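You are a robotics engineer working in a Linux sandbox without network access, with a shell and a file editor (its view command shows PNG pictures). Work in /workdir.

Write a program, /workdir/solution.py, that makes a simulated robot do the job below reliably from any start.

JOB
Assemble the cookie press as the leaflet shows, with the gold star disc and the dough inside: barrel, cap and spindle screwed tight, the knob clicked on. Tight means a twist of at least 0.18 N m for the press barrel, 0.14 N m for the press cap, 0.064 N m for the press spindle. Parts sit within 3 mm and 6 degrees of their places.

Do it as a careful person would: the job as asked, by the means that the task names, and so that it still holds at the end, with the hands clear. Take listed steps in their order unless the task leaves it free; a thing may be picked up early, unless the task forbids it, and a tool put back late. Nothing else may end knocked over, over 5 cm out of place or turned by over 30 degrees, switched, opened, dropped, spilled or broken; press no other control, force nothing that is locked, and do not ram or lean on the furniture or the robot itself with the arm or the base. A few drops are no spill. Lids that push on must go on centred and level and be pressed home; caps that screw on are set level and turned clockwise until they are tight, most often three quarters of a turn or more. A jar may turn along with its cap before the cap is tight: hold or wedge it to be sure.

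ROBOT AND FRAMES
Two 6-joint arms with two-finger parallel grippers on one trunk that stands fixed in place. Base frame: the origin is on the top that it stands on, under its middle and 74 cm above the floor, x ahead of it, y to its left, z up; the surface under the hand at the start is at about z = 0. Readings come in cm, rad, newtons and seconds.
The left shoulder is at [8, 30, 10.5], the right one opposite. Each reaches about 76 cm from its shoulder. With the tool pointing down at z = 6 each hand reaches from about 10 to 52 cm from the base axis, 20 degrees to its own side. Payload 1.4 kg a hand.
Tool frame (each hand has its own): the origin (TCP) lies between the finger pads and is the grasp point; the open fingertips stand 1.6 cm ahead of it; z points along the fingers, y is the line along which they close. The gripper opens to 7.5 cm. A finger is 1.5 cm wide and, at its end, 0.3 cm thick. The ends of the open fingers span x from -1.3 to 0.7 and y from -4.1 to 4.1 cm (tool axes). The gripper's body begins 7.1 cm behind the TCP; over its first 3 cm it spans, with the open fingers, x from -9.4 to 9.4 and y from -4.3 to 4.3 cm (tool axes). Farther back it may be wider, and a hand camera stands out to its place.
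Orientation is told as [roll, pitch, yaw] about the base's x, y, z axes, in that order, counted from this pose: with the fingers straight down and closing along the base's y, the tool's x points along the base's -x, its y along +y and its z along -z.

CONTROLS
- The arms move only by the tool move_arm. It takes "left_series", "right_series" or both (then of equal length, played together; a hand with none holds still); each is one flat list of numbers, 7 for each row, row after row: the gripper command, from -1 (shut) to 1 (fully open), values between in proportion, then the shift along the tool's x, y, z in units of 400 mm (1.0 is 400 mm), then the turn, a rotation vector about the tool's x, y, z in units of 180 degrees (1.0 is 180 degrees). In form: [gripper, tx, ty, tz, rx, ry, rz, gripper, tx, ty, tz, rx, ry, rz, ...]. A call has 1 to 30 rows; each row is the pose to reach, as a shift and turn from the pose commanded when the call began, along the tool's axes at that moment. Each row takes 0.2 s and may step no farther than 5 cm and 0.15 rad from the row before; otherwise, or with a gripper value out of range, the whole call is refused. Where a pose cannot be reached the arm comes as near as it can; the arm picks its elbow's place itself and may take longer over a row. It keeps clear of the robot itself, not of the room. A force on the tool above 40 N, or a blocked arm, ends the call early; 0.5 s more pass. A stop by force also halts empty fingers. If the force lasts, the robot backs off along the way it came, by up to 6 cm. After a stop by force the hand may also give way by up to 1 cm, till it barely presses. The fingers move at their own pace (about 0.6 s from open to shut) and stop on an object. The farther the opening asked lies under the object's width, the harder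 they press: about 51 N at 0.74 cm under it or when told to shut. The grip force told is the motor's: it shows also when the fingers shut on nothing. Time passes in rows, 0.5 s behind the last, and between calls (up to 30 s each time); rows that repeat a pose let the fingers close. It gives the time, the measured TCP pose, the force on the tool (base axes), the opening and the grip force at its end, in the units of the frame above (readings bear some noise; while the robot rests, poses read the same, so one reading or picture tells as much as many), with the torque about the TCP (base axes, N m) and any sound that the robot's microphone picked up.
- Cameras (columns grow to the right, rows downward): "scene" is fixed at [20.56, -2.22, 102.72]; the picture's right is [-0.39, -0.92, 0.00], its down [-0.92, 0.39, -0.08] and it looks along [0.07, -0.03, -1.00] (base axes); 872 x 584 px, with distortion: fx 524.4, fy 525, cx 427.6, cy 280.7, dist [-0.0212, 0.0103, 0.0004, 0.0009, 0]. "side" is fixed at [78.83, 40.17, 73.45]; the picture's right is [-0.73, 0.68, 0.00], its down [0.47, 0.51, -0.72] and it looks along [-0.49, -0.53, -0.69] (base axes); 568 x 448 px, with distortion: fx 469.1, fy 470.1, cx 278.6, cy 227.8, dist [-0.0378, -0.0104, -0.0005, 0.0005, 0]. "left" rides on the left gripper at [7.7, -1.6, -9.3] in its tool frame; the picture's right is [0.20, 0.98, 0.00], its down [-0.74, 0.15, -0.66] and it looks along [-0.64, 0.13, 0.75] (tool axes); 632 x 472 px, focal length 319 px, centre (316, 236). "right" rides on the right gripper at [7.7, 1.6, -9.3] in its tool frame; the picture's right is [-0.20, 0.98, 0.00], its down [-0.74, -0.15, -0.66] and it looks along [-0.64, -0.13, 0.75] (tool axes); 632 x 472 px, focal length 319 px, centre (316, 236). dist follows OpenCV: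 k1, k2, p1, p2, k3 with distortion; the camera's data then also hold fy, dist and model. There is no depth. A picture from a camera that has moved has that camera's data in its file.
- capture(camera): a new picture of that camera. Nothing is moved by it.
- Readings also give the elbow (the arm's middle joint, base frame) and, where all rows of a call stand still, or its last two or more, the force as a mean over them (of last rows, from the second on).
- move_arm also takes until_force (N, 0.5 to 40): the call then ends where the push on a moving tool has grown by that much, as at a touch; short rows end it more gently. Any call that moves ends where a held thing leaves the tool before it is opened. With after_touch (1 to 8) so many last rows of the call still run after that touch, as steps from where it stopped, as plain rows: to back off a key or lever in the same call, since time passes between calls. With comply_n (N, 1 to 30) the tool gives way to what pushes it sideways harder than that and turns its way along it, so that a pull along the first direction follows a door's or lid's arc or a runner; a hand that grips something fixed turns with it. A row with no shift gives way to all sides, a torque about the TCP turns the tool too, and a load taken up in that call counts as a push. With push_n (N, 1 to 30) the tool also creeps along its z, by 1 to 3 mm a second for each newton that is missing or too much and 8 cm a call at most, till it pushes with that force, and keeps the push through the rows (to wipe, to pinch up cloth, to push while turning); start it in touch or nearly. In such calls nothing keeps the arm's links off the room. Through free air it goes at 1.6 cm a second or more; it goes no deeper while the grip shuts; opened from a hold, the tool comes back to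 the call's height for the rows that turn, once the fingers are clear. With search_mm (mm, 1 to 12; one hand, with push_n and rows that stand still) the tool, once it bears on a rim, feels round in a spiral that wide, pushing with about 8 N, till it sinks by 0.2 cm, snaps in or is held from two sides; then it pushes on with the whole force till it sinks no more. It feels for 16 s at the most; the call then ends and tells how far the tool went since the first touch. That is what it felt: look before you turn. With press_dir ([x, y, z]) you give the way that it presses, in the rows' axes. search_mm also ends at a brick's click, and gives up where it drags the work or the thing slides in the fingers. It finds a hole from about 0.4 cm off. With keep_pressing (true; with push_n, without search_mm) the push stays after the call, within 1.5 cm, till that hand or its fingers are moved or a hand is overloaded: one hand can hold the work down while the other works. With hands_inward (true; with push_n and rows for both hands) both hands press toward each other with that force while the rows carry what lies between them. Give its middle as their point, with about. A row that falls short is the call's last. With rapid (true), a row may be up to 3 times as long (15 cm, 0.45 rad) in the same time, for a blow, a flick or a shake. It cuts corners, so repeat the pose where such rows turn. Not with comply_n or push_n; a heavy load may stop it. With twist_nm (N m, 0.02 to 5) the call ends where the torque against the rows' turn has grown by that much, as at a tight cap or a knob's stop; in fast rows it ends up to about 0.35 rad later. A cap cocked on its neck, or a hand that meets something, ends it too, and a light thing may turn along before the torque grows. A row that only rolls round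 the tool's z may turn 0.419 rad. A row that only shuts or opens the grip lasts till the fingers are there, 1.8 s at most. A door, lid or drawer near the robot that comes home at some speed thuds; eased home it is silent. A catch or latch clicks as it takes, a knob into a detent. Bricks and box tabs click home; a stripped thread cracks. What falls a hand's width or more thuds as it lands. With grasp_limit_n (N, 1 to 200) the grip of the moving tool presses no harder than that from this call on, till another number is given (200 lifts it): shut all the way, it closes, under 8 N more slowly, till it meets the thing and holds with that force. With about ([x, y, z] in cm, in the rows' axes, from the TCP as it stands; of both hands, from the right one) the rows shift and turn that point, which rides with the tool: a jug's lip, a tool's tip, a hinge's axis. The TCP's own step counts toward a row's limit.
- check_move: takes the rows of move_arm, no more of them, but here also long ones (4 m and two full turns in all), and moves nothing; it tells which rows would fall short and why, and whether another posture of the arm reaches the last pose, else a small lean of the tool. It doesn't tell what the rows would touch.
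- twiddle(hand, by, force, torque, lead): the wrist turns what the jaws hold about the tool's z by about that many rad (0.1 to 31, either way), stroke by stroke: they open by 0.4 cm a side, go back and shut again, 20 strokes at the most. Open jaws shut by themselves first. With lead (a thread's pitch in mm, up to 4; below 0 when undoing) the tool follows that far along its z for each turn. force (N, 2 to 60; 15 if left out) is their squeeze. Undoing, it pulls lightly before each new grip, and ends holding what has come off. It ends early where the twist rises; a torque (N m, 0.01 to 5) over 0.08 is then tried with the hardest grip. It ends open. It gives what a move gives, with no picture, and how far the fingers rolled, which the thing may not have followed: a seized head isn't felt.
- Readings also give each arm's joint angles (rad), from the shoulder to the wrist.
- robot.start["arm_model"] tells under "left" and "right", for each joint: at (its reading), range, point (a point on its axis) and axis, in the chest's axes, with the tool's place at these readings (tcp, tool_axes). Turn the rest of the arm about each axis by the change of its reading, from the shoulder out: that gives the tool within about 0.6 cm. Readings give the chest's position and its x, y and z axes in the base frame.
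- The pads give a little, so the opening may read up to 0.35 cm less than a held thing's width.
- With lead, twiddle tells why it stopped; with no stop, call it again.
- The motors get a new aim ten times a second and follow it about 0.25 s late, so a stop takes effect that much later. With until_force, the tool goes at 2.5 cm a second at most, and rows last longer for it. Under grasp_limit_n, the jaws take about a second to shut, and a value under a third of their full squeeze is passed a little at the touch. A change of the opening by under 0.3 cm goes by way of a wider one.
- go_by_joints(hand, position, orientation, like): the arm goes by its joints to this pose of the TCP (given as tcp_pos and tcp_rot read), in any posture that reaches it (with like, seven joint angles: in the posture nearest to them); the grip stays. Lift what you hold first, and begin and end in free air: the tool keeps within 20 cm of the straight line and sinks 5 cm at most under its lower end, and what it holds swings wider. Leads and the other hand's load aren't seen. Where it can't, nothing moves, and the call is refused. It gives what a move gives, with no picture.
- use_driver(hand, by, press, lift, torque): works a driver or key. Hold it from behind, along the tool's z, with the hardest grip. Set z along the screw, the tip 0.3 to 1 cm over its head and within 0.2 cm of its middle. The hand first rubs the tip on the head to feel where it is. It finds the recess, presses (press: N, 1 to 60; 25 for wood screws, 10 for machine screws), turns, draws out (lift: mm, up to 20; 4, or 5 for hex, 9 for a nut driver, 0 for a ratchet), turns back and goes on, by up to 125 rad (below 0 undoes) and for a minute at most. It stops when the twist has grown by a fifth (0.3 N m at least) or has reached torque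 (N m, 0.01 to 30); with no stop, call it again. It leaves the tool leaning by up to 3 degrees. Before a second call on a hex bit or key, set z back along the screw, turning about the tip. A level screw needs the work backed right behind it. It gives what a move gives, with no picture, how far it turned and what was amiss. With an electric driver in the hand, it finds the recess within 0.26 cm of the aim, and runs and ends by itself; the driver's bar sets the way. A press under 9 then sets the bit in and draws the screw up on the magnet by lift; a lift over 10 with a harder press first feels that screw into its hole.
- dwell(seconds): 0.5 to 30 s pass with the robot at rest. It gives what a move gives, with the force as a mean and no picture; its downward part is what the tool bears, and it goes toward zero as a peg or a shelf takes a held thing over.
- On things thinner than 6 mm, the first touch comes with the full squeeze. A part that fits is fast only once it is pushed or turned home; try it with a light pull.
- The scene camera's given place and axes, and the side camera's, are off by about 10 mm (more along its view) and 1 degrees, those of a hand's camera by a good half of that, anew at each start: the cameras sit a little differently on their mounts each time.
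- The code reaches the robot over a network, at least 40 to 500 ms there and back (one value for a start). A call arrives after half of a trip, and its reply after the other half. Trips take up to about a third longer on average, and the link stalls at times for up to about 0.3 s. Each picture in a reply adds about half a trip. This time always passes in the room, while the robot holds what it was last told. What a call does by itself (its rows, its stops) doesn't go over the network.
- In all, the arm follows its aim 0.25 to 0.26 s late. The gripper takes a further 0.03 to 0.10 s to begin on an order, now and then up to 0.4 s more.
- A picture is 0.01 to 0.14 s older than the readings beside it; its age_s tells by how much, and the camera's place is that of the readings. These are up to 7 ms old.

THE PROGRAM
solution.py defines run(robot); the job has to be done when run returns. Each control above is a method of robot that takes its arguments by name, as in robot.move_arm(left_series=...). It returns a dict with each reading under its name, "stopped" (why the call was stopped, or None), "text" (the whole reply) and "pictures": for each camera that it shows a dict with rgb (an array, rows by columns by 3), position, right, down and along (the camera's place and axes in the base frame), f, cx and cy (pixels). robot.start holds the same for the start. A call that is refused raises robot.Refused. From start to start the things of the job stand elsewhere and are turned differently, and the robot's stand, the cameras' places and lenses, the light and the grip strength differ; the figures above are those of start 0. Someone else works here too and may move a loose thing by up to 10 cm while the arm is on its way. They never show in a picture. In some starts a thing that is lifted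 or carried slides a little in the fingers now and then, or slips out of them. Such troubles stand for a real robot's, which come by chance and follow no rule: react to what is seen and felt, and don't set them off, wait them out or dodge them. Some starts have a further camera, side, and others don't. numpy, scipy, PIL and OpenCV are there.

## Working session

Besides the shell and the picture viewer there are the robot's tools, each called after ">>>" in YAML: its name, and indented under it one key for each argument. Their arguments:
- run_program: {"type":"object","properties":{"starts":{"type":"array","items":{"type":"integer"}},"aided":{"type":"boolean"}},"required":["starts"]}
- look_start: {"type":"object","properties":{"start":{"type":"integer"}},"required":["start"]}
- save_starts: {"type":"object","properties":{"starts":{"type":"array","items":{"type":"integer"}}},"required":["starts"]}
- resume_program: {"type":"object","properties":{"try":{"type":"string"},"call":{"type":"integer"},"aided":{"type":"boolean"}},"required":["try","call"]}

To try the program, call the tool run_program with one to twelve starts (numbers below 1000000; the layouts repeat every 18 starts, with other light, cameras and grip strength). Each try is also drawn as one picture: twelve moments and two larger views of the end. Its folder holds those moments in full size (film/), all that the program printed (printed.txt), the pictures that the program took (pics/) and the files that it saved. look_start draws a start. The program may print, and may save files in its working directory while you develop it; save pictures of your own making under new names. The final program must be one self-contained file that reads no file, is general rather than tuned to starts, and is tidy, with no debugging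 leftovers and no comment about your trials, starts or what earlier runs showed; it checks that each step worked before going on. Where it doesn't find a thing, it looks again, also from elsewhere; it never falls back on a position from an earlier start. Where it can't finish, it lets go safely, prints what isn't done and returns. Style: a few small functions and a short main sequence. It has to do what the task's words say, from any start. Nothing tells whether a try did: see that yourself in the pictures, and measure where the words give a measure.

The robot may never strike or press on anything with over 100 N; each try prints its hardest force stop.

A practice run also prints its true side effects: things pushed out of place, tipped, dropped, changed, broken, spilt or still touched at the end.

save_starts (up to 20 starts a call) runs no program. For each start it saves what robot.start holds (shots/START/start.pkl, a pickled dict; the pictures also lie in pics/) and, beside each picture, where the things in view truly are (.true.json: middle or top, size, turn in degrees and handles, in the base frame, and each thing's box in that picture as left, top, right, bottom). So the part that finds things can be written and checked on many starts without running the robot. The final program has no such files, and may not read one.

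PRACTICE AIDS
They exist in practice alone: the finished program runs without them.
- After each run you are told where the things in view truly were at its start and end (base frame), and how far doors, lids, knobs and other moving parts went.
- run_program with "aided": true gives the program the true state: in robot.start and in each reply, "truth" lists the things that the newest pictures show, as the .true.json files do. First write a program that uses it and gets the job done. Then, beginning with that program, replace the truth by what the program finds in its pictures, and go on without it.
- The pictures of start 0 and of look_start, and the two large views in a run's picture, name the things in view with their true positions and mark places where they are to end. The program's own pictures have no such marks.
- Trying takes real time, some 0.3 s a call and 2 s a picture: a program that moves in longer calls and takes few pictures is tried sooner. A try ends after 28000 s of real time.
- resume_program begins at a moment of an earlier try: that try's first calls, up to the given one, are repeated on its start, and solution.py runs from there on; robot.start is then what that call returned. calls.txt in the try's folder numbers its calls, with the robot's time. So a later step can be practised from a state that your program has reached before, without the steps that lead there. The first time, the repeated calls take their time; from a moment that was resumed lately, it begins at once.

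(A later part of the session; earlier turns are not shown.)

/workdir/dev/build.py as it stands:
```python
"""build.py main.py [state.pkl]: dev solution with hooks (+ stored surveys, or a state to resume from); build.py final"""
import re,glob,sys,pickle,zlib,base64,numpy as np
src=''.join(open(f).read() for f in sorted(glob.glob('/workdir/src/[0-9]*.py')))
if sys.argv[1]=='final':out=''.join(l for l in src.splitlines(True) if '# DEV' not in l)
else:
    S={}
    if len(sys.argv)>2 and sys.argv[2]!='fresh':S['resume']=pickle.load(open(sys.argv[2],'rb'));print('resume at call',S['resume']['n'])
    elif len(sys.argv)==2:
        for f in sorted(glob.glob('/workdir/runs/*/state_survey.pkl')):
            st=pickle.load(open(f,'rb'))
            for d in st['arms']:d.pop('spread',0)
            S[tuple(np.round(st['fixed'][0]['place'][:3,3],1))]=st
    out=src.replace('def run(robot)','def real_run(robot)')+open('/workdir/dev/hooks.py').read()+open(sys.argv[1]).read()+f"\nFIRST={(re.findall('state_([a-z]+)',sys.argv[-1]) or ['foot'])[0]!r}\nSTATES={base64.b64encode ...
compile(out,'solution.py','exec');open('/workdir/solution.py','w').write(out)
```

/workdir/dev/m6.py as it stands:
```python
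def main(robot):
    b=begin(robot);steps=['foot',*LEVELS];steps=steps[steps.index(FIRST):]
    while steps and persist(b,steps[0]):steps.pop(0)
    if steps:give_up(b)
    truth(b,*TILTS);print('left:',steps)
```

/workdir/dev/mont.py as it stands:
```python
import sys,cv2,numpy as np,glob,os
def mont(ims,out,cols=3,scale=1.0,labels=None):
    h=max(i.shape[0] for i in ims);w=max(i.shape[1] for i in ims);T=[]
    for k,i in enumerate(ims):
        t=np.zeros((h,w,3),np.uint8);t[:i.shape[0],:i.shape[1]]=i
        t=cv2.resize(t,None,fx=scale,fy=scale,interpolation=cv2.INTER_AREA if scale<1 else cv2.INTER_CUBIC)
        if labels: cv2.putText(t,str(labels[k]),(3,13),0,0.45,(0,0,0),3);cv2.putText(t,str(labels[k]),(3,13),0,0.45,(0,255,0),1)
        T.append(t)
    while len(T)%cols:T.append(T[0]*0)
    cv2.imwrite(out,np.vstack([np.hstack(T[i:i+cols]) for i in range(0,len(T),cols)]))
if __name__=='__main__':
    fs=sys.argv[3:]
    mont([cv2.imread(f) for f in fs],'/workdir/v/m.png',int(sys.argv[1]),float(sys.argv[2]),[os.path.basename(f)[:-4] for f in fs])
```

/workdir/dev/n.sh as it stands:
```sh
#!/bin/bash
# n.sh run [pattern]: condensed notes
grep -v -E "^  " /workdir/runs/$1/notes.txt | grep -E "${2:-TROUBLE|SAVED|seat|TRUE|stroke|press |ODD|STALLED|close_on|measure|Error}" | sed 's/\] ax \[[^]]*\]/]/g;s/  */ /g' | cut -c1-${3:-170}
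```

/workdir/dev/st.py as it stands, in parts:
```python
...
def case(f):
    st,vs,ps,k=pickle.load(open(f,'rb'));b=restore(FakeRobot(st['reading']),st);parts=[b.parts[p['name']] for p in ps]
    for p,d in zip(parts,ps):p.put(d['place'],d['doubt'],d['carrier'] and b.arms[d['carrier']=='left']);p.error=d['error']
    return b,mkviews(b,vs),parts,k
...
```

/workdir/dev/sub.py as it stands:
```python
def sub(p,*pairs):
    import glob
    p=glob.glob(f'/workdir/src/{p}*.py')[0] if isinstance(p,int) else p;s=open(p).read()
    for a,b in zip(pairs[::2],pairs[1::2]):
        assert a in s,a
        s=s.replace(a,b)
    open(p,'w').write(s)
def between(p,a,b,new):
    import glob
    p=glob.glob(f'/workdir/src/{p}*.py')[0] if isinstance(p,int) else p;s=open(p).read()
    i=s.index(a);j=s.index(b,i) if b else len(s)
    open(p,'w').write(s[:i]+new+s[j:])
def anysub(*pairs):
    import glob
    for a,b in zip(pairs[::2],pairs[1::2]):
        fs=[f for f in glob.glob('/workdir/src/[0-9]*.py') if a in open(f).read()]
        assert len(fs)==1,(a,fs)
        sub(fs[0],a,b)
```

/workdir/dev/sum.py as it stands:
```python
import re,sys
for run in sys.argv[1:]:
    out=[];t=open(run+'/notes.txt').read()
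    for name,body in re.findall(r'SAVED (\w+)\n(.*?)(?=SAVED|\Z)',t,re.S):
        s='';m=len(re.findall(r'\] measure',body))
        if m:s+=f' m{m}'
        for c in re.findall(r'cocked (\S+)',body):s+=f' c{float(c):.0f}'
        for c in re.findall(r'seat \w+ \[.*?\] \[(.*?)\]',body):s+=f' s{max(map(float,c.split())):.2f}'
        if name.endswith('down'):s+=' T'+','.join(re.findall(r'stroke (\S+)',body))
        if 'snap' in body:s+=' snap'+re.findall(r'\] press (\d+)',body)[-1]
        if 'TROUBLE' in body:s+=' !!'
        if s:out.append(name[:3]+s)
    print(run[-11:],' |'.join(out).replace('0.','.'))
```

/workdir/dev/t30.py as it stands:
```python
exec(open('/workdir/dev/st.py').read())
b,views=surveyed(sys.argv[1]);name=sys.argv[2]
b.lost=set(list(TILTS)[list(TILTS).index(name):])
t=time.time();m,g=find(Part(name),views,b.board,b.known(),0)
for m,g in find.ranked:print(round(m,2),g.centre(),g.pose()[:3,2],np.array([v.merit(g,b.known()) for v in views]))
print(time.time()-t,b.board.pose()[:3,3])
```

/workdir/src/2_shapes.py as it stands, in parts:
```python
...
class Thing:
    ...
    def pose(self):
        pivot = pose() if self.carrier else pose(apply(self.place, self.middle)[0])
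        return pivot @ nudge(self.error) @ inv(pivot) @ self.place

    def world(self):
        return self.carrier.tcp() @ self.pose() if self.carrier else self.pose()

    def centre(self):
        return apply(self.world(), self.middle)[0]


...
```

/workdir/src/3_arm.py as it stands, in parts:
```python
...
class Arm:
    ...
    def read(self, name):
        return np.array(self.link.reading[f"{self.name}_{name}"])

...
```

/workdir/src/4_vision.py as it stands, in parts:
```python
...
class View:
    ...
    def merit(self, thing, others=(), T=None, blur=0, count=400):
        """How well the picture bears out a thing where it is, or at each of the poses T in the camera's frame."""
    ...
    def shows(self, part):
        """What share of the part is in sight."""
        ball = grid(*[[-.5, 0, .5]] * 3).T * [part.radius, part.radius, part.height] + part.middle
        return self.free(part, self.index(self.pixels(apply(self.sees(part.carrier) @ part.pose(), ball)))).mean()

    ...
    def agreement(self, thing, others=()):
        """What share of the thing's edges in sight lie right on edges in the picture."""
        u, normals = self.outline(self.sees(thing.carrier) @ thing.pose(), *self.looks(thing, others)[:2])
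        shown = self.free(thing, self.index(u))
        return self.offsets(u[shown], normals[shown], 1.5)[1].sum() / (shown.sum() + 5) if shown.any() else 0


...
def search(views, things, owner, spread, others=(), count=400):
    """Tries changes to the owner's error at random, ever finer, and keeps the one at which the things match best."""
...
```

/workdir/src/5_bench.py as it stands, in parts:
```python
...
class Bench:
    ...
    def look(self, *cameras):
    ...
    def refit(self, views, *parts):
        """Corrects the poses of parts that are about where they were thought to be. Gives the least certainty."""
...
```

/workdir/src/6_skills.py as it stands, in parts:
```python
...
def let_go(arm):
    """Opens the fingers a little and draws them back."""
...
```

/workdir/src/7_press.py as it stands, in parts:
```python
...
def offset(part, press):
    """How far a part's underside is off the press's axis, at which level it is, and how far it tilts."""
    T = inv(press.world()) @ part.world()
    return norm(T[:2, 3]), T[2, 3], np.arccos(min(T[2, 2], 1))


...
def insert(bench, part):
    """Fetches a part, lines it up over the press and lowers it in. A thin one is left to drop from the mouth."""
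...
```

```bash
cd /workdir && L=$(for r in $(grep -l "seek seal" runs/*/notes.txt | cut -d/ -f2); do [ $(ls runs/$r/pics 2>/dev/null| wc -l) -gt 30 ] && echo $r; done | sort -t_ -k2,2 -u); echo $L | wc -w; A=$(echo $L | tr ' ' '\n' | awk 'NR%2'); B=$(echo $L | tr ' ' '\n' | awk 'NR%2==0'); (python3 dev/t33.py $A > v/r1.txt 2>&1 & python3 dev/t33.py $B > v/r2.txt 2>&1; wait); cat v/r1.txt v/r2.txt
```

```text
24
021_start18 slit #2 1.26/1.58 spin #1 0.74/0.78
021_start20 slit #1 1.29/1.46
021_start22
036_start24 disc #1 1.02/1.02
040_start27
040_start29
040_start31 slit #1 1.38/1.46
040_start33 spin #1 0.79/0.95
041_start36
041_start39
041_start43 slit #1 1.38/1.56
041_start49
040_start19 disc #1 1.24/1.25 slit #2 1.24/1.49
036_start21
036_start23 slit #1 1.31/1.50
036_start25 slit #1 1.50/1.57
036_start28 piston NONE
040_start30 slit #1 1.38/1.57 spin #2 0.65/0.69
040_start32 spindle NONE
040_start34 piston NONE
041_start37 [spindle WRONG] spin #3 0.51/0.64
041_start41 slit #1 1.26/1.48 [barrel WRONG] barr #1 0.68/0.71
041_start44 disc #1 1.13/1.26 piston NONE
041_start71 slit #1 1.40/1.60
```

```bash
cd /workdir && for r in 036_start28 040_start32 040_start34 041_start44 041_start37; do echo $r; sh dev/n.sh $r 'seek (piston|spindle)' 150 | head -8; done; python3 dev/mont.py 2 .7 $(for r in 040_start32 040_start34 041_start44 041_start37; do ls runs/$r/pics/*scene.png | sed -n 2p; done)
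```

```text
036_start28
[59 539s] seek piston 0.60 [ 37.18 -39.84 2.37] [-0. -0.47 0.88]
[59 576s] seek spindle 1.15 [ 24.8 -30.89 4.25] [-0. 0. 1.]
040_start32
[59 477s] seek piston 0.61 [ 21.56 -31.26 1.56] [0. 0. 1.]
[59 512s] seek spindle 0.93 [20.03 6.6 4.28] [-0. -0. 1.]
040_start34
[59 454s] seek piston 0.92 [ 46.03 -38.09 2.75] [-0. 0. 1.]
[59 488s] seek spindle 1.14 [43.91 -9.43 2.19] [0.83 0.55 0.12]
041_start44
[59 457s] seek piston 1.00 [31.08 3.43 2.31] [-0.45 -0. 0.89]
[59 485s] seek spindle 1.02 [ 46.45 -26.53 2.21] [-0.91 0.39 0.12]
041_start37
[59 528s] seek piston 1.24 [ 43.65 -19.84 2.77] [-0. 0. 1.]
[59 550s] seek spindle 0.54 [58.84 -0.4 4.25] [-0. 0. 1.]
[80 624s] seek spindle 0.60 [58.6 -0.07 3.94] [ 0.08 -0.12 0.99]
[91 667s] seek spindle 0.57 [58.69 -0.09 3.87] [ 0.08 -0.13 0.99]
[91 681s] seek spindle 0.96 [ 27.15 -36.32 2.21] [-0.73 -0.68 0.12]
```

View /workdir/v/m.png

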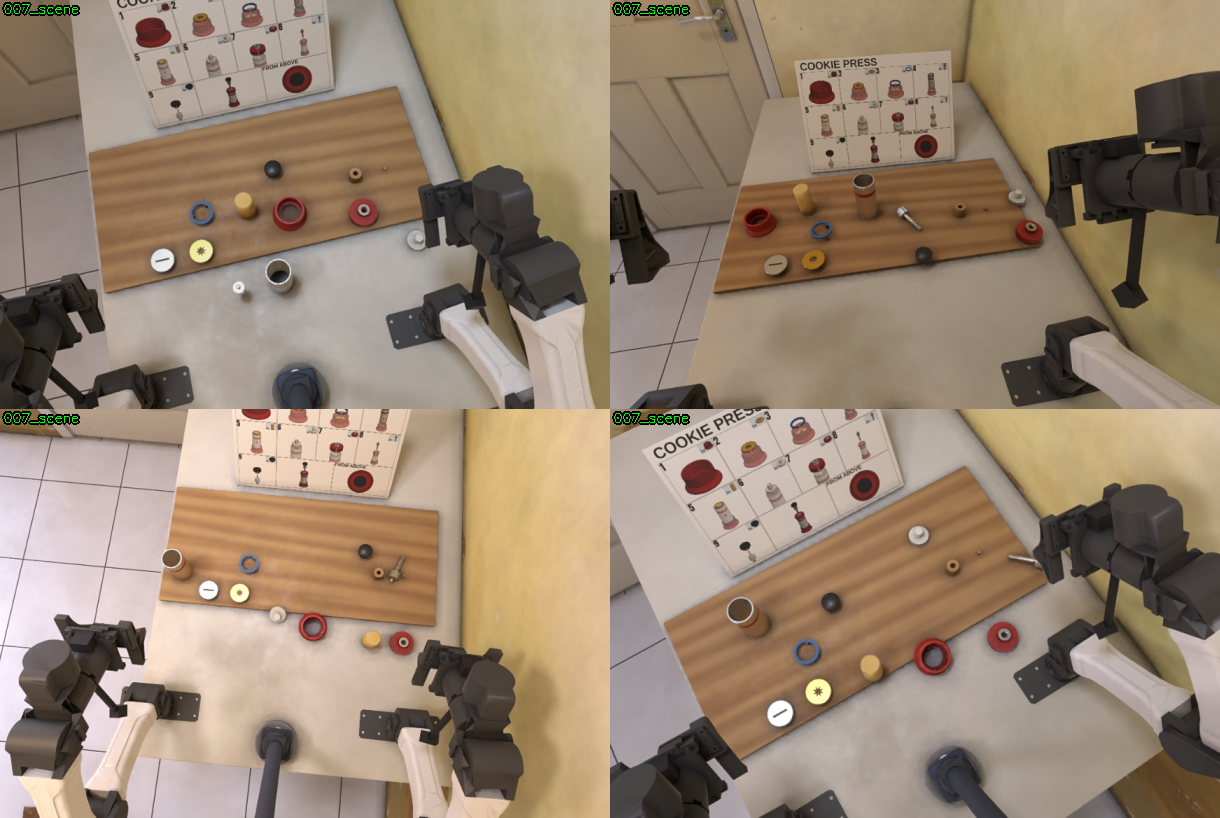

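```bash
cd /workdir && sed -i 's/,np.array(\[v.merit(g,b.known()) for v in views\]))/)/' dev/t30.py && python3 dev/t30.py 040_start32 spindle & cd /workdir; sleep 1; python3 dev/t30.py 041_start41 barrel > v/r1.txt; wait; cat v/r1.txt
```

```text
0 [0.   0.   4.25] [0. 0. 1.]
0.91 [20.15  6.64  4.26] [-0.  0.  1.]
0.07 [ 36.61 -21.19   5.45] [-0. -0.  1.]
0.24 [ 38.3  -26.     2.21] [0.13 0.98 0.12]
0.2 [ 38.41 -24.25   2.21] [0.23 0.97 0.12]
4.3982367515563965 [42.35 -2.23 -0.  ]
0 [0.  0.  5.5] [0. 0. 1.]
0.13 [14.71 -0.09  5.51] [0. 0. 1.]
1.04 [18.62 -0.14  2.43] [-1.    0.02  0.  ]
0.03 [52.47 40.04  2.47] [ 0.01  1.   -0.  ]
0.03 [51.92 39.41  3.66] [0. 1. 0.]
-0.12 [52.11 40.51  3.59] [ 0.14  0.96 -0.22]
-0.09 [51.56 39.97  4.59] [ 0.19  0.87 -0.44]
0.06 [30.87 39.82  2.47] [ 0.05  1.   -0.  ]
0.03 [30.55 39.57  3.67] [-0.06  1.    0.  ]
0.01 [30.53 40.46  3.87] [ 0.04  0.96 -0.28]
-0.01 [30.55 39.82  4.26] [ 0.09  0.93 -0.36]
6.301074028015137 [41.92 -2.14 -0.  ]
```

```bash
cd /workdir && python3 - <<'EOF'
import sys;sys.path.insert(0,'dev')
from sub import *
anysub('''        if arm.opening == 0 and not arm.held and arm.read("width") > .5:
            let_go(arm)
''','''        if arm.opening == 0 and arm.read("width") > .5 and (not arm.held or in_mouth(arm.held, bench.parts["foot"])):
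            let_go(arm)
''',
'''def free_hands(bench):
''','''def offset(part, press):
    """How far a part's underside is off the press's axis, at which level it is, and how far it tilts."""
    T = inv(press.world()) @ part.world()
    return norm(T[:2, 3]), T[2, 3], np.arccos(min(T[2, 2], 1))


def in_mouth(part, press):
    """Such a part must not be carried off again: a thread may have caught it."""
    off, level, _ = offset(part, press)
    return part is not press and off < .4 and level < press.height


def free_hands(bench):
''',
'''if bench.refit(bench.look(arm), part) < .2 or''','''if bench.refit(bench.look(arm), part) < .15 or''')
between(7,'def offset(','def look_at_press','')
EOF
python3 dev/reh.py 0 1 & python3 dev/reh.py 15 16; wait; python3 dev/build.py dev/m6.py fresh
```

```text
L 15 28s |foot r-0/0.5 s.52 [17.  1.] |disc l-0/1.0 s.44 |seal l-0/1.2 s.41 |barr l15/0.5 s.43 l10/-14.8 l30/0.0 r75/3.9 |doug l25/1.9 s.54 |pist r15/1.5 s.32 |cap r15/2.1 s.35 l10/-12.8 r20/0.0 l75/3.4 |spin r-50/3.3 s.10 r30/-5.2 l30/0.0 r70/3.1 |knob l35/1.5 s.40
L 0 29s |foot r-0/0.5 s.55 [18. -2.] |disc l-0/1.0 s.41 |seal l-0/1.3 s.39 |barr l25/0.7 s.63 l-0/-25.0 r20/0.0 l80/3.8 |doug r25/1.8 s.41 |pist r25/1.7 s.50 |cap r15/2.1 s.34 r10/-12.8 r20/0.0 l75/3.4 |spin r-50/6.0 s.18 r30/-6.2 r20/0.0 l70/3.1 |knob l35/1.5 s.42
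L 16 25s |foot l-0/0.7 s.49 [21.  0.] |disc l-0/0.9 s.43 |seal l-0/1.3 s.42 |barr l35/0.8 s.74 r-0/-24.0 r-0/0.0 l80/3.3 |doug l25/1.8 s.53 |pist r-30/2.1 s.20 |cap r15/2.4 s.33 r10/-15.8 r20/0.0 l75/3.4 |spin r95/5.1 s.22 r30/-5.2 r30/0.0 l70/2.9 |knob l35/1.5 s.43
L 1 35s |foot r-0/0.5 s.51 [ 27. -11.] |disc l20/1.6 s.39 |seal l20/1.7 s.40 w31 |barr l25/0.7 s.33 r-0/-25.0 r10/0.0 l80/3.0 |doug r25/1.9 s.45 |pist r15/1.6 s.28 |cap r-30/3.0 s.19 r10/-14.8 r20/0.0 l80/3.2 |spin r-95/7.3 s.22 l95/2.7 s.60 r30/-6.2 r30/0.0 l70/2.8 |knob l50/1.8 s.45
```

>>> run_program:
  starts: [55,59,38,40,42,45,46,47]
  aided: true

```text
start 55: the program ran to its end; ended at 1995 s after 1071 calls; force stops 0; side effects: none; picture: runs/042_start55/film.png
truly, at the start (base frame, cm): press foot ring middle [20.1, -8.6, 2.5], turned -56.0 degrees; star disc middle [25.7, 13.6, 2.8], turned -91.0 degrees; sealing ring middle [33.7, 12.0, 2.8], turned -91.0 degrees; dough roll middle [23.8, 2.8, 5.2], turned -5.0 degrees; press piston middle [43.6, -19.7, 2.8], turned 30.0 degrees; press barrel middle [43.9, 18.0, 6.7], turned 14.0 degrees; press cap middle [16.6, -22.6, 1.5], turned 95.0 degrees; press spindle middle [27.2, -36.2, 2.1], turned -48.0 degrees; press knob middle [40.0, 3.1, 2.6], turned 178.0 degrees; slit disc middle [25.8, 21.6, 2.8], turned -91.0 degrees; cookie press board middle [37.9, -1.6, 2.1], turned -91.0 degrees; leaflet middle [66.0, -2.8, 13.3], turned -90.0 degrees
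truly, at the end (base frame, cm): press foot ring middle [28.6, -10.1, 2.9], turned 123.0 degrees; press barrel middle [28.6, -10.1, 8.7], turned -40.0 degrees; press cap middle [28.6, -10.1, 14.5], turned -122.0 degrees; press spindle middle [28.6, -10.1, 18.5], turned 142.0 degrees; press knob middle [28.6, -10.1, 23.1], turned 147.0 degrees; slit disc middle [25.8, 21.6, 2.8], turned -91.0 degrees; cookie press board middle [38.0, -1.6, 2.1], turned -91.0 degrees
left: []
took 2215 cpu 184 MB 466

start 59: the program ran to its end; ended at 1948 s after 1072 calls; force stops 0; side effects: none; picture: runs/042_start59/film.png
truly, at the start (base frame, cm): press foot ring middle [36.3, 3.0, 2.9], turned -107.0 degrees; star disc middle [30.5, 13.2, 2.8], turned -90.0 degrees; sealing ring middle [38.5, 11.7, 2.8], turned -90.0 degrees; dough roll middle [21.1, -16.8, 1.9], turned 89.0 degrees; press piston middle [46.2, -33.2, 2.8], turned 10.0 degrees; press barrel middle [19.7, 0.1, 2.4], turned -91.0 degrees; press cap middle [35.6, -16.0, 2.7], turned -61.0 degrees; press spindle middle [38.5, -32.7, 2.1], turned 180.0 degrees; press knob middle [19.2, -35.6, 1.4], turned -100.0 degrees; slit disc middle [30.5, 21.2, 2.8], turned -90.0 degrees; cookie press board middle [43.0, -1.8, 2.1], turned -90.0 degrees; leaflet middle [71.0, -2.8, 13.3], turned -90.0 degrees
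truly, at the end (base frame, cm): press foot ring middle [36.1, -4.6, 2.9], turned 23.0 degrees; press barrel middle [36.1, -4.6, 8.7], turned 4.0 degrees; press cap middle [36.1, -4.6, 14.5], turned -136.0 degrees; press spindle middle [36.1, -4.6, 18.5], turned 100.0 degrees; press knob middle [36.1, -4.6, 23.1], turned 27.0 degrees; slit disc middle [30.5, 21.2, 2.8], turned -90.0 degrees; cookie press board middle [43.0, -1.8, 2.1], turned -90.0 degrees
left: []
took 2120 cpu 178 MB 470

start 38: the program ran to its end; ended at 1903 s after 1065 calls; force stops 0; side effects: none; picture: runs/042_start38/film.png
truly, at the start (base frame, cm): press foot ring middle [28.2, -10.0, 2.9], turned 148.0 degrees; star disc middle [30.5, 13.2, 2.8], turned -90.0 degrees; sealing ring middle [38.5, 11.7, 2.8], turned -90.0 degrees; dough roll middle [45.8, 0.0, 5.2], turned 69.0 degrees; press piston middle [38.3, -13.8, 2.8], turned 152.0 degrees; press barrel middle [45.0, 22.2, 6.7], turned 160.0 degrees; press cap middle [23.8, -35.4, 1.5], turned 35.0 degrees; press spindle middle [31.3, -24.6, 2.1], turned -20.0 degrees; press knob middle [20.8, -0.7, 1.4], turned 105.0 degrees; slit disc middle [30.5, 21.2, 2.8], turned -90.0 degrees; cookie press board middle [43.0, -1.8, 2.1], turned -90.0 degrees; leaflet middle [71.0, -2.8, 13.3], turned -90.0 degrees
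truly, at the end (base frame, cm): press foot ring middle [33.8, -3.3, 2.9], turned 129.0 degrees; press barrel middle [33.8, -3.3, 8.7], turned 56.0 degrees; press cap middle [33.8, -3.3, 14.5], turned -170.0 degrees; press spindle middle [33.8, -3.3, 18.5], turned 148.0 degrees; press knob middle [33.8, -3.3, 23.1], turned 78.0 degrees; slit disc middle [30.5, 21.2, 2.8], turned -90.0 degrees
left: []
took 2047 cpu 178 MB 468

start 40: the program ran to its end; ended at 2146 s after 1050 calls; force stops 0; side effects: none; picture: runs/042_start40/film.png
truly, at the start (base frame, cm): press foot ring middle [21.2, -11.4, 1.7], turned 34.0 degrees; star disc middle [30.5, 13.2, 2.8], turned -90.0 degrees; sealing ring middle [38.5, 11.7, 2.8], turned -90.0 degrees; dough roll middle [23.9, 4.4, 4.0], turned -156.0 degrees; press piston middle [32.7, -32.7, 2.8], turned 55.0 degrees; press barrel middle [46.3, 19.4, 6.7], turned -158.0 degrees; press cap middle [49.4, -10.5, 2.7], turned -22.0 degrees; press spindle middle [36.9, -5.1, 2.1], turned -13.0 degrees; press knob middle [43.5, -36.5, 2.6], turned 83.0 degrees; slit disc middle [30.5, 21.2, 2.8], turned -90.0 degrees; cookie press board middle [43.0, -1.8, 2.1], turned -90.0 degrees; leaflet middle [70.9, -10.1, 13.3], turned -88.0 degrees
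truly, at the end (base frame, cm): press foot ring middle [20.6, -10.0, 1.7], turned 115.0 degrees; press barrel middle [20.6, -10.0, 7.5], turned 101.0 degrees; press cap middle [20.6, -10.0, 13.3], turned -5.0 degrees; press spindle middle [20.6, -10.0, 17.3], turned -16.0 degrees; press knob middle [20.6, -10.0, 21.9], turned -105.0 degrees; slit disc middle [30.5, 21.2, 2.8], turned -90.0 degrees; cookie press board middle [43.0, -1.8, 2.1], turned -90.0 degrees
left: []
took 2264 cpu 187 MB 470

start 42: the program ran to its end; ended at 1915 s after 1014 calls; force stops 0; side effects: none; picture: runs/042_start42/film.png
truly, at the start (base frame, cm): press foot ring middle [21.9, -1.2, 1.7], turned 22.0 degrees; star disc middle [30.5, 13.2, 2.8], turned -90.0 degrees; sealing ring middle [38.5, 11.7, 2.8], turned -90.0 degrees; dough roll middle [43.1, -35.7, 5.2], turned -40.0 degrees; press piston middle [42.1, -13.6, 2.8], turned -138.0 degrees; press barrel middle [44.8, 2.8, 6.7], turned -98.0 degrees; press cap middle [27.2, -37.1, 2.3], turned -126.0 degrees; press spindle middle [44.0, 10.1, 2.1], turned -40.0 degrees; press knob middle [25.2, -13.0, 1.5], turned 9.0 degrees; slit disc middle [30.5, 21.2, 2.8], turned -90.0 degrees; cookie press board middle [43.0, -1.8, 2.1], turned -90.0 degrees; leaflet middle [71.0, -2.8, 13.3], turned -90.0 degrees
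truly, at the end (base frame, cm): press foot ring middle [21.6, 1.3, 1.7], turned 144.0 degrees; press barrel middle [21.6, 1.3, 7.5], turned -146.0 degrees; press cap middle [21.6, 1.3, 13.3], turned 122.0 degrees; press spindle middle [21.6, 1.3, 17.3], turned 35.0 degrees; press knob middle [21.6, 1.3, 21.9], turned 109.0 degrees; slit disc middle [30.5, 21.2, 2.8], turned -90.0 degrees; cookie press board middle [43.0, -1.8, 2.1], turned -90.0 degrees
left: []
took 2037 cpu 180 MB 466

start 45: the program ran to its end; ended at 2146 s after 1139 calls; force stops 0; side effects: none; picture: runs/042_start45/film.png
truly, at the start (base frame, cm): press foot ring middle [33.5, -33.6, 2.9], turned -163.0 degrees; star disc middle [29.8, 13.7, 2.8], turned -90.0 degrees; sealing ring middle [37.8, 12.2, 2.8], turned -90.0 degrees; dough roll middle [44.4, 11.8, 5.2], turned -102.0 degrees; press piston middle [27.5, -12.3, 2.8], turned -126.0 degrees; press barrel middle [48.3, -2.9, 6.7], turned -46.0 degrees; press cap middle [45.2, -18.7, 2.7], turned -106.0 degrees; press spindle middle [22.9, -31.1, 4.3], turned 134.0 degrees; press knob middle [36.3, -14.2, 2.6], turned -22.0 degrees; slit disc middle [29.8, 21.7, 2.8], turned -90.0 degrees; cookie press board middle [42.2, -1.3, 2.1], turned -90.0 degrees; leaflet middle [70.1, -4.5, 13.3], turned -90.0 degrees
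truly, at the end (base frame, cm): press foot ring middle [21.2, 1.4, 1.7], turned -120.0 degrees; press barrel middle [21.2, 1.4, 7.5], turned -111.0 degrees; press cap middle [21.2, 1.4, 13.3], turned -115.0 degrees; press spindle middle [21.2, 1.4, 17.3], turned 130.0 degrees; press knob middle [21.2, 1.4, 21.9], turned 37.0 degrees; slit disc middle [29.8, 21.7, 2.8], turned -90.0 degrees
At the barrel: the right arm was stopped: stopped in row 11 (right hand): the held thing left the tool; the commanded pose is now the measured one.
At the cap: the right arm was stopped: stopped in row 11 (right hand): the held thing left the tool; the commanded pose is now the measured one.
At the spindle: the right arm was stopped: stopped in row 9 (right hand): the held thing left the tool; the commanded pose is now the measured one.
left: []
took 2269 cpu 248 MB 467

start 46: the program ran to its end; ended at 1917 s after 1059 calls; force stops 0; side effects: none; picture: runs/042_start46/film.png
truly, at the start (base frame, cm): press foot ring middle [29.8, 3.4, 2.9], turned 121.0 degrees; star disc middle [30.5, 13.2, 2.8], turned -90.0 degrees; sealing ring middle [38.5, 11.7, 2.8], turned -90.0 degrees; dough roll middle [46.5, -21.7, 5.2], turned 76.0 degrees; press piston middle [36.0, -39.0, 2.3], turned -130.0 degrees; press barrel middle [37.6, 27.4, 6.7], turned 153.0 degrees; press cap middle [39.9, -27.1, 2.7], turned -88.0 degrees; press spindle middle [23.8, -30.2, 4.3], turned 121.0 degrees; press knob middle [47.9, 4.0, 2.6], turned -13.0 degrees; slit disc middle [30.5, 21.2, 2.8], turned -90.0 degrees; cookie press board middle [43.0, -1.8, 2.1], turned -90.0 degrees; leaflet middle [71.0, -2.8, 13.3], turned -90.0 degrees
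truly, at the end (base frame, cm): press foot ring middle [20.5, -3.3, 1.7], turned 80.0 degrees; press barrel middle [20.5, -3.3, 7.5], turned 61.0 degrees; press cap middle [20.5, -3.3, 13.3], turned 27.0 degrees; press spindle middle [20.5, -3.3, 17.3], turned -108.0 degrees; press knob middle [20.5, -3.3, 21.9], turned -67.0 degrees; slit disc middle [30.5, 21.2, 2.8], turned -90.0 degrees
At the disc: the disc does not sit in the fingers.
At the disc: the left arm was stopped: stopped in row 1 (left hand): the held thing left the tool; the commanded pose is now the measured one.
left: []
took 1970 cpu 182 MB 487

start 47: the program ran to its end; ended at 863 s after 375 calls; force stops 0; side effects: none; picture: runs/042_start47/film.png
truly, at the start (base frame, cm): press foot ring middle [27.7, -10.6, 1.7], turned -115.0 degrees; star disc middle [35.5, 13.2, 2.8], turned -90.0 degrees; sealing ring middle [43.5, 11.7, 2.8], turned -90.0 degrees; dough roll middle [48.9, -16.7, 5.2], turned -31.0 degrees; press piston middle [29.1, -20.9, 1.6], turned -71.0 degrees; press barrel middle [48.4, 21.0, 6.7], turned 9.0 degrees; press cap middle [44.2, -27.9, 2.7], turned -19.0 degrees; press spindle middle [28.5, -2.0, 4.3], turned -103.0 degrees; press knob middle [47.1, -37.3, 2.6], turned 81.0 degrees; slit disc middle [35.5, 21.2, 2.8], turned -90.0 degrees; cookie press board middle [48.0, -1.8, 2.1], turned -90.0 degrees; leaflet middle [76.2, -3.9, 13.3], turned -88.0 degrees
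truly, at the end (base frame, cm): press foot ring middle [16.3, -2.9, 1.7], turned -5.0 degrees; star disc middle [16.0, -3.1, 2.2], turned 47.0 degrees; sealing ring middle [43.5, 11.7, 2.8], turned -90.0 degrees; dough roll middle [48.9, -16.7, 5.2], turned -32.0 degrees; press piston middle [29.1, -20.9, 1.6], turned -71.0 degrees; press barrel middle [48.4, 21.0, 6.7], turned 9.0 degrees; press cap middle [44.2, -27.9, 2.7], turned -19.0 degrees; press spindle middle [28.5, -2.0, 4.3], turned -103.0 degrees; press knob middle [47.1, -37.3, 2.6], turned 81.0 degrees; slit disc middle [35.5, 21.2, 2.8], turned -90.0 degrees
At the disc: I don't see the disc in the press.
At the disc: I don't see the disc in the press.
At the disc: I don't see the disc in the press.
At the disc: I don't see the disc in the press.
At the disc: I don't see the disc in the press.
At the disc: I don't see the disc in the press.
At the disc: I don't see the disc in the press.
left: ['disc', 'seal', 'barrel', 'dough', 'piston', 'cap', 'spindle', 'knob']
took 1011 cpu 265 MB 487
```

```bash
cd /workdir; python3 dev/sum.py runs/042*; sh dev/n.sh 042_start47 . 170 | sed -n '/SAVED disc0/,/SAVED disc2/p' | grep -v fits | head -40; python3 dev/mont.py 2 1 $(ls runs/042_start47/fit_*disc.jpg | head -7) $(ls runs/042_start47/fit_01*foot.jpg | head -2)
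```

```text
042_start38 dis m3 s1.69 |sea m3 s1.22 |bar m5 s1.22 |bar s1.25 |bar T-.00 |dou m3 s.62 |pis m4 s1.00 |cap m4 s1.24 |cap s1.26 |cap T-.06 |spi m3 s.97 |spi s1.02 |spi T-.01 |kno m4 s1.36 snap7
042_start40 dis m2 s1.48 |sea m6 s1.12 |bar m4 s1.28 |bar s1.32 |bar T.04 |dou m3 s.57 |pis m6 s.56 |cap m4 s1.27 |cap s1.26 |cap T-.04 |spi m3 s1.18 |spi s1.11 |spi T-.04 |kno m4 s1.44 snap7
042_start42 dis m3 s1.70 |sea m3 s1.18 |bar m3 s1.12 |bar s1.22 |bar T-.01 |dou m4 s.59 |pis m4 s.88 |cap m4 s1.19 |cap s1.31 |cap T-.02 |spi m4 s.95 |spi s.99 |spi T-.04 |kno m4 s1.50 snap7
042_start45 dis m4 s1.65 |sea m2 s.91 |bar !! |bar m4 s1.09 |bar s1.04 |bar T.02 |dou m3 s.53 |pis m4 s.94 |cap !! |cap m4 s1.28 |cap s1.28 |cap T-.07 |spi m4 s.86 |spi s.98 |spi T !! |spi T.00 |kno m8 s1.34 snap7
042_start46 dis !! |dis m2 s1.49 |sea m3 s1.11 |bar m4 s1.22 |bar s1.13 |bar T.03 |dou m3 s.49 |pis m3 s.86 |cap m4 s1.32 |cap s1.29 |cap T-.05 |spi m4 s1.05 |spi s1.13 |spi T-.05 |kno m4 s1.48 snap7
042_start47 dis m2 s.72 !! |dis s.72 !! |dis s.71 !! |dis s.70 !! |dis s.66 !! |dis s.72 !! |dis s.70 !!
042_start55 dis m3 s1.60 |sea m2 s1.14 |bar m4 s1.29 |bar s1.17 |bar T-.00 |dou m4 s.55 |pis m4 s1.10 |cap m4 s1.22 |cap s1.18 |cap T-.04 |spi m3 s1.04 |spi s1.05 |spi T.01 |kno m3 s1.41 snap7
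042_start59 dis m3 s1.69 |sea m2 s1.20 |bar m4 s1.26 |bar s1.21 |bar T.04 |dou m4 s.56 |pis m4 s.88 |cap m5 s1.08 |cap s1.22 |cap T-.05 |spi m3 s1.16 |spi s.96 |spi T.03 |kno m3 s1.39 snap7
[94 433s] SAVED disc0
[94 434s] plan disc goal 0 of 13 0.98
[94 434s] close_on disc left 0.98 lean -0.00 h 0.17 [35.42 13.23 2.81]
[98 439s] refit 0.81 disc [-0.13 -0.09 -0.03]
[101 444s] width 4.8 miss [ 0.08 -0.01 0.03] bias [-1.16 -3.87 -1.33 -0.31 -1.45 0.42]
[104 449s] refit 0.49 disc [-0.07 0.07 0.19]
[111 473s] refit 0.52 disc [-0.03 0.01 0.04] foot [-0.04 0.09 -0.01]
[111 473s] measure [0.15 5.29 0.01]
[112 475s] TRUE foot [16.4, -2.9, 1.7] t0 y-5; disc [16.1, -3.2, 5.9] t1 y46;
[118 488s] refit 0.45 disc [-0.03 0.02 0.05] foot [0.03 0.05 0. ]
[118 488s] measure [0.04 3.78 0.01]
[119 491s] TRUE foot [16.4, -2.9, 1.7] t0 y-5; disc [16.1, -3.1, 4.4] t0 y46;
[128 503s] refit 1.01 foot [ 0.1 -0.11 0.02]
[128 503s] seat disc [0.03 1.25 0. ] [0. 0.35 0.72]
[129 505s] TRUE foot [16.3, -2.9, 1.7] t0 y-5; disc [16.0, -3.1, 2.2] t31 y47;
[129 505s] TROUBLE disc I don't see the disc in the press
[149 535s] seek disc 0.32 [34.29 31.82 1.37] [-0. -0. 1.]
[157 550s] seek disc 0.32 [34.26 31.78 1.37] [-0. 0. 1.]
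[157 554s] seek disc 0.32 [34.34 31.79 1.37] [-0. 0. 1.]
[157 556s] seek disc 0.23 [ 51.83 -39.95 1.37] [-0. 0. 1.]
[157 559s] seek disc 0.19 [34.05 13.69 2.77] [0. 0. 1.]
[157 563s] seek disc 0.23 [34.37 13.81 2.77] [ 0. -0. 1.]
[157 566s] seek disc 0.31 [34.16 31.74 1.37] [-0. 0. 1.]
[157 568s] seek disc 0.15 [23.26 42.57 1.57] [-0. 0. 1.]
[157 570s] seek disc 0.20 [ 52.47 -40.28 0.55] [-0.02 -0.25 0.97]
[158 585s] SAVED disc1
[168 603s] refit 0.93 foot [-0.02 -0.01 0.01]
[168 603s] seat disc [0.09 1.28 0. ] [ 0.26 -0.19 0.72]
[169 605s] TRUE foot [16.3, -2.9, 1.7] t0 y-5; disc [16.0, -3.1, 2.2] t31 y47;
[169 605s] TROUBLE disc I don't see the disc in the press
[175 610s] refit 0.41 disc [-0.55 -0.19 0. ]
[189 633s] seek disc 0.32 [34.27 31.78 1.37] [-0. -0. 1.]
[197 650s] seek disc 0.32 [34.29 31.78 1.37] [-0. -0. 1.]
[197 654s] seek disc 0.32 [34.29 31.8 1.37] [-0. -0. 1.]
[197 656s] seek disc 0.25 [ 51.75 -40.16 0.94] [-0.02 -0.11 0.99]
[197 660s] seek disc 0.25 [34.16 13.7 2.77] [0. 0. 1.]
[197 664s] seek disc 0.25 [34.16 13.5 2.77] [0. 0. 1.]
[197 668s] seek disc 0.32 [34.26 31.73 1.37] [-0. 0. 1.]
[197 670s] seek disc 0.20 [34.1 16.86 1.37] [-0. -0. 1.]
[197 673s] seek disc 0.24 [ 51.73 -39.89 1.37] [ 0. -0. 1.]
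```

View /workdir/v/m.png

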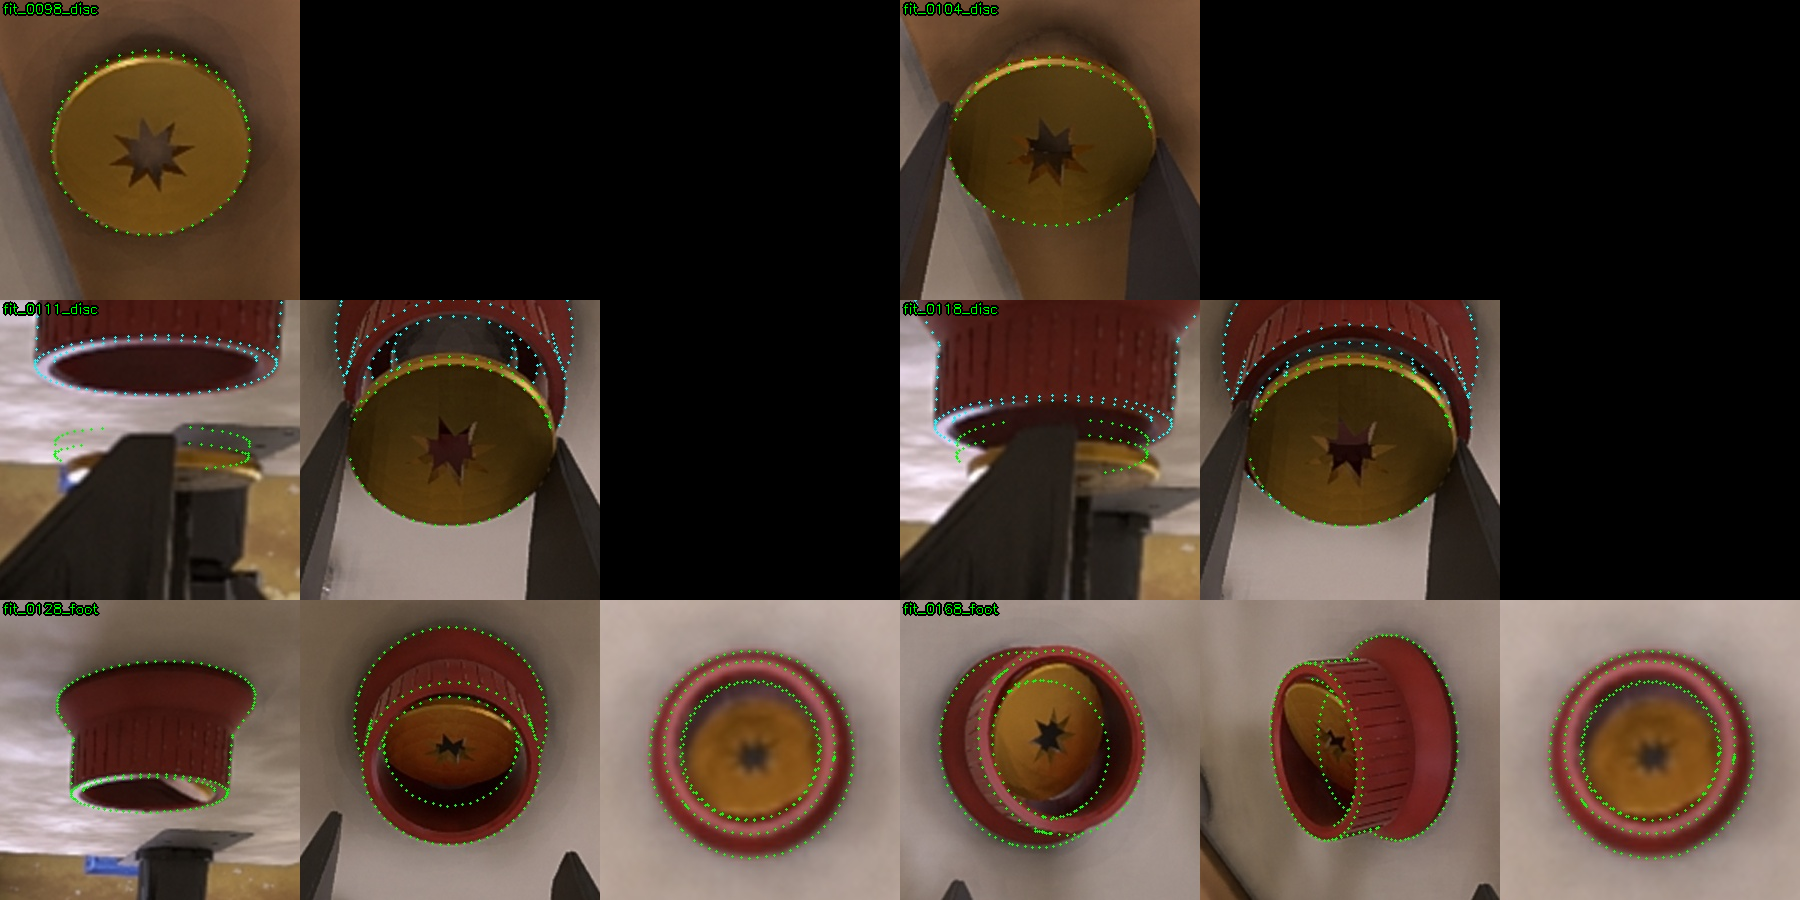

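```bash
cd /workdir && cat dev/t23.py dev/t22.py; ls runs/04*/case_*disc.pkl | wc -l; ls -d runs/03*/ | wc -l;  ls runs/03*/case_*disc.pkl | wc -l
```

```text
"""accuracy of measure on stored cases: t23.py name glob"""
exec(open('/workdir/dev/st.py').read())
import re
def note(*a,**k):pass
if len(sys.argv)>3:exec(sys.argv[3])
R=[];t0=time.time()
for f in sorted(glob.glob(f'runs/{sys.argv[2]}/case_*_{sys.argv[1]}.pkl')):
    run=f.split('/')[1];n=int(f.split('_')[-2]);t=open(f'runs/{run}/notes.txt').read()
    m=re.search(rf'\[{n+1} \d+s\] TRUE foot \[(.*?)\].*?{sys.argv[1]} \[(.*?)\] t(\d+)',t)
    if not m:continue
    b,views,parts,k=case(f)
    if len(parts)<2:continue
    p,press=parts;mer=b.refit(views,*parts)
    e=p.centre()-press.pose()[:3,3]-(np.subtract(eval(m[2]),eval(m[1]))+[0,0,1.7]);tt=int(m[3]);dt=offset(p,press)[2]*57.3-min(tt,180-tt)
    R.append([norm(e[:2]),e[2],dt,mer,np.mean([v.agreement(p,parts) for v in views])])
    if norm(e[:2])>.3 or abs(e[2])>.3 or abs(dt)>2.5:print(run[-7:],n,np.array(R[-1]))
R=np.array(R);print(len(R),'mean',R.mean(0),'sd',R.std(0),'t',time.time()-t0)
exec(open('/workdir/dev/st.py').read())
_h=open('/workdir/dev/hooks.py').read();exec(_h[_h.index('def crop'):_h.index('_refit=')])
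def note(*a,**k):print(*a)
rows=[]
for f in sys.argv[1:]:
    b,views,parts,k=case(f);b.refit(views,*parts);print([v.error/v.doubt for v in views],parts[0].pose()[:3,2:].T)
    rows.append(np.hstack([crop(v,parts[0],t,400) for v in (views*2)[:2] for t in ((),parts)]))
cv2.imwrite('v/m.png',np.vstack(rows))
129
47
184
```

```bash
cd /workdir && cat > dev/t23.py <<'EOF'
"""accuracy of measure on stored cases: t23.py names glob [code]"""
exec(open('/workdir/dev/st.py').read())
import re
def note(*a,**k):pass
if len(sys.argv)>3:exec(sys.argv[3])
for name in sys.argv[1].split(','):
  R=[];t0=time.time();bad=[]
  for f in sorted(glob.glob(f'runs/{sys.argv[2]}/case_*_{name}.pkl')):
    run=f.split('/')[1];n=int(f.split('_')[-2]);t=open(f'runs/{run}/notes.txt').read()
    m=re.search(rf'\[{n+1} \d+s\] TRUE foot \[(.*?)\] t0.*?{name} \[(.*?)\] t(\d+)',t)
    if not m or run=='041_start41':continue
    b,views,parts,k=case(f)
    if len(parts)<2:continue
    p,press=parts;mer=b.refit(views,*parts)
    e=p.centre()-press.pose()[:3,3]-(np.subtract(eval(m[2]),eval(m[1]))+[0,0,1.7]);tt=int(m[3]);dt=offset(p,press)[2]*57.3-min(tt,180-tt)
    w=[v for v in views if v.camera is not p.carrier] or views
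    R.append([norm(e[:2]),e[2],dt,mer,w[0].agreement(p,parts),w[0].merit(p,parts),w[0].shows(p)])
    if norm(e[:2])>.2 or abs(e[2])>.3 or abs(dt)>3.5:print(' ',run,n,np.array(R[-1]))
  R=np.array(R);print(name,len(R),'xy',np.percentile(R[:,0],[50,90,97]),'mean',R.mean(0),'sd',R.std(0),'t',round(time.time()-t0),flush=True)
EOF
python3 dev/t23.py disc,seal '04*' > v/r1.txt 2>&1 & sleep 4; cp src/5_bench.py /tmp/5_old.py; python3 - <<'EOF'
import sys;sys.path.insert(0,'/workdir/dev')
from sub import *
anysub('''                if breadth:
                    search(views, [part], part, np.diag(breadth * part.doubt), others, 150)
''','''                if breadth:
                    search(views, [part], part, np.diag(breadth * part.doubt), others, 150)
                for view in views if own and breadth > .5 else ():
                    if view.camera is not part.carrier:
                        search([view], [part], view, np.diag(2 * view.doubt), others, 150)
''')
EOF
cd /workdir; python3 dev/t23.py disc,seal '04*' > v/r2.txt 2>&1; wait; cat v/r1.txt; echo; cat v/r2.txt
```

```text
  040_start29 124 [ 0.12  0.11 -3.76  0.5   0.63  0.29  0.48]
  040_start30 113 [ 0.39 -0.7   1.02  0.59  0.4   0.18  0.26]
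  040_start30 119 [ 0.35 -0.54 -3.83  0.41  0.15 -0.07  0.22]
  040_start30 126 [ 0.33 -0.53 -2.42  0.42  0.16 -0.09  0.3 ]
  040_start30 131 [ 0.27 -0.44 -2.4   0.46  0.22 -0.02  0.33]
  042_start42 112 [ 0.28 -0.35 -1.43  0.51  0.48  0.2   0.33]
  042_start45 134 [ 0.3  -0.33  0.28  0.47  0.36  0.19  0.59]
  042_start47 111 [ 0.3  -0.44 -0.45  0.52  0.28  0.09  0.15]
  042_start47 118 [ 0.31 -0.44  0.44  0.45  0.25 -0.08  0.19]
disc 68 xy [0.09 0.27 0.33] mean [ 0.11 -0.09 -0.32  0.59  0.51  0.32  0.45] sd [0.09 0.17 1.51 0.13 0.15 0.2  0.28] t 92
seal 61 xy [0.06 0.1  0.1 ] mean [ 0.06  0.01 -0.07  0.73  0.57  0.34  0.44] sd [0.03 0.05 0.42 0.13 0.09 0.12 0.27] t 88

  040_start29 124 [ 0.12  0.11 -3.76  0.5   0.63  0.29  0.48]
  040_start30 113 [ 0.17 -0.32 -0.63  0.58  0.25  0.21  0.85]
  040_start30 119 [ 0.35 -0.54 -3.83  0.41  0.18 -0.01  0.33]
  040_start30 126 [ 0.33 -0.53 -2.42  0.42  0.19 -0.04  0.33]
  040_start30 131 [ 0.22 -0.34 -0.45  0.54  0.29  0.11  0.26]
  042_start45 134 [ 0.3  -0.33  0.27  0.47  0.36  0.2   0.59]
  042_start47 111 [ 0.3  -0.44 -0.45  0.52  0.25  0.12  0.19]
  042_start47 118 [ 0.31 -0.44  0.44  0.45  0.23 -0.07  0.19]
disc 68 xy [0.09 0.18 0.31] mean [ 0.1  -0.07 -0.21  0.6   0.49  0.31  0.47] sd [0.08 0.15 1.54 0.13 0.17 0.21 0.27] t 98
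seal 61 xy [0.06 0.1  0.11] mean [ 0.06  0.01 -0.08  0.73  0.54  0.33  0.47] sd [0.03 0.05 0.42 0.13 0.13 0.14 0.26] t 93
```

```bash
cd /workdir && python3 dev/t22.py runs/040_start30/case_0119_disc.pkl runs/042_start45/case_0134_disc.pkl runs/042_start47/case_0118_disc.pkl
```

```text
fits [0.52 0.41 0.44 0.3  0.48 0.3 ]
[array([-0.19, -1.91, -0.41,  0.61, -0.61,  0.27]), array([ 0.43,  0.28, -0.34, -0.05,  0.06, -0.01])] [[ 0.05 -0.01 -1.  ]
 [-0.44  0.03  1.91]]
fits [0.53 0.45 0.53 0.48 0.42 0.37]
[array([ 0.47, -0.85, -0.65, -0.03,  0.29,  0.51]), array([-0.03,  0.3 , -0.38,  0.14,  0.35, -0.01])] [[-0.01 -0.   -1.  ]
 [-0.1   0.1   1.69]]
fits [0.56 0.45 0.45 0.4  0.49 0.45]
[array([ 0.3 ,  0.09, -0.03, -0.18,  0.13,  0.1 ]), array([-0.28,  0.12, -0.4 ,  0.01,  0.25, -0.  ])] [[-0.01 -0.01 -1.  ]
 [-0.22  0.09  1.72]]
```

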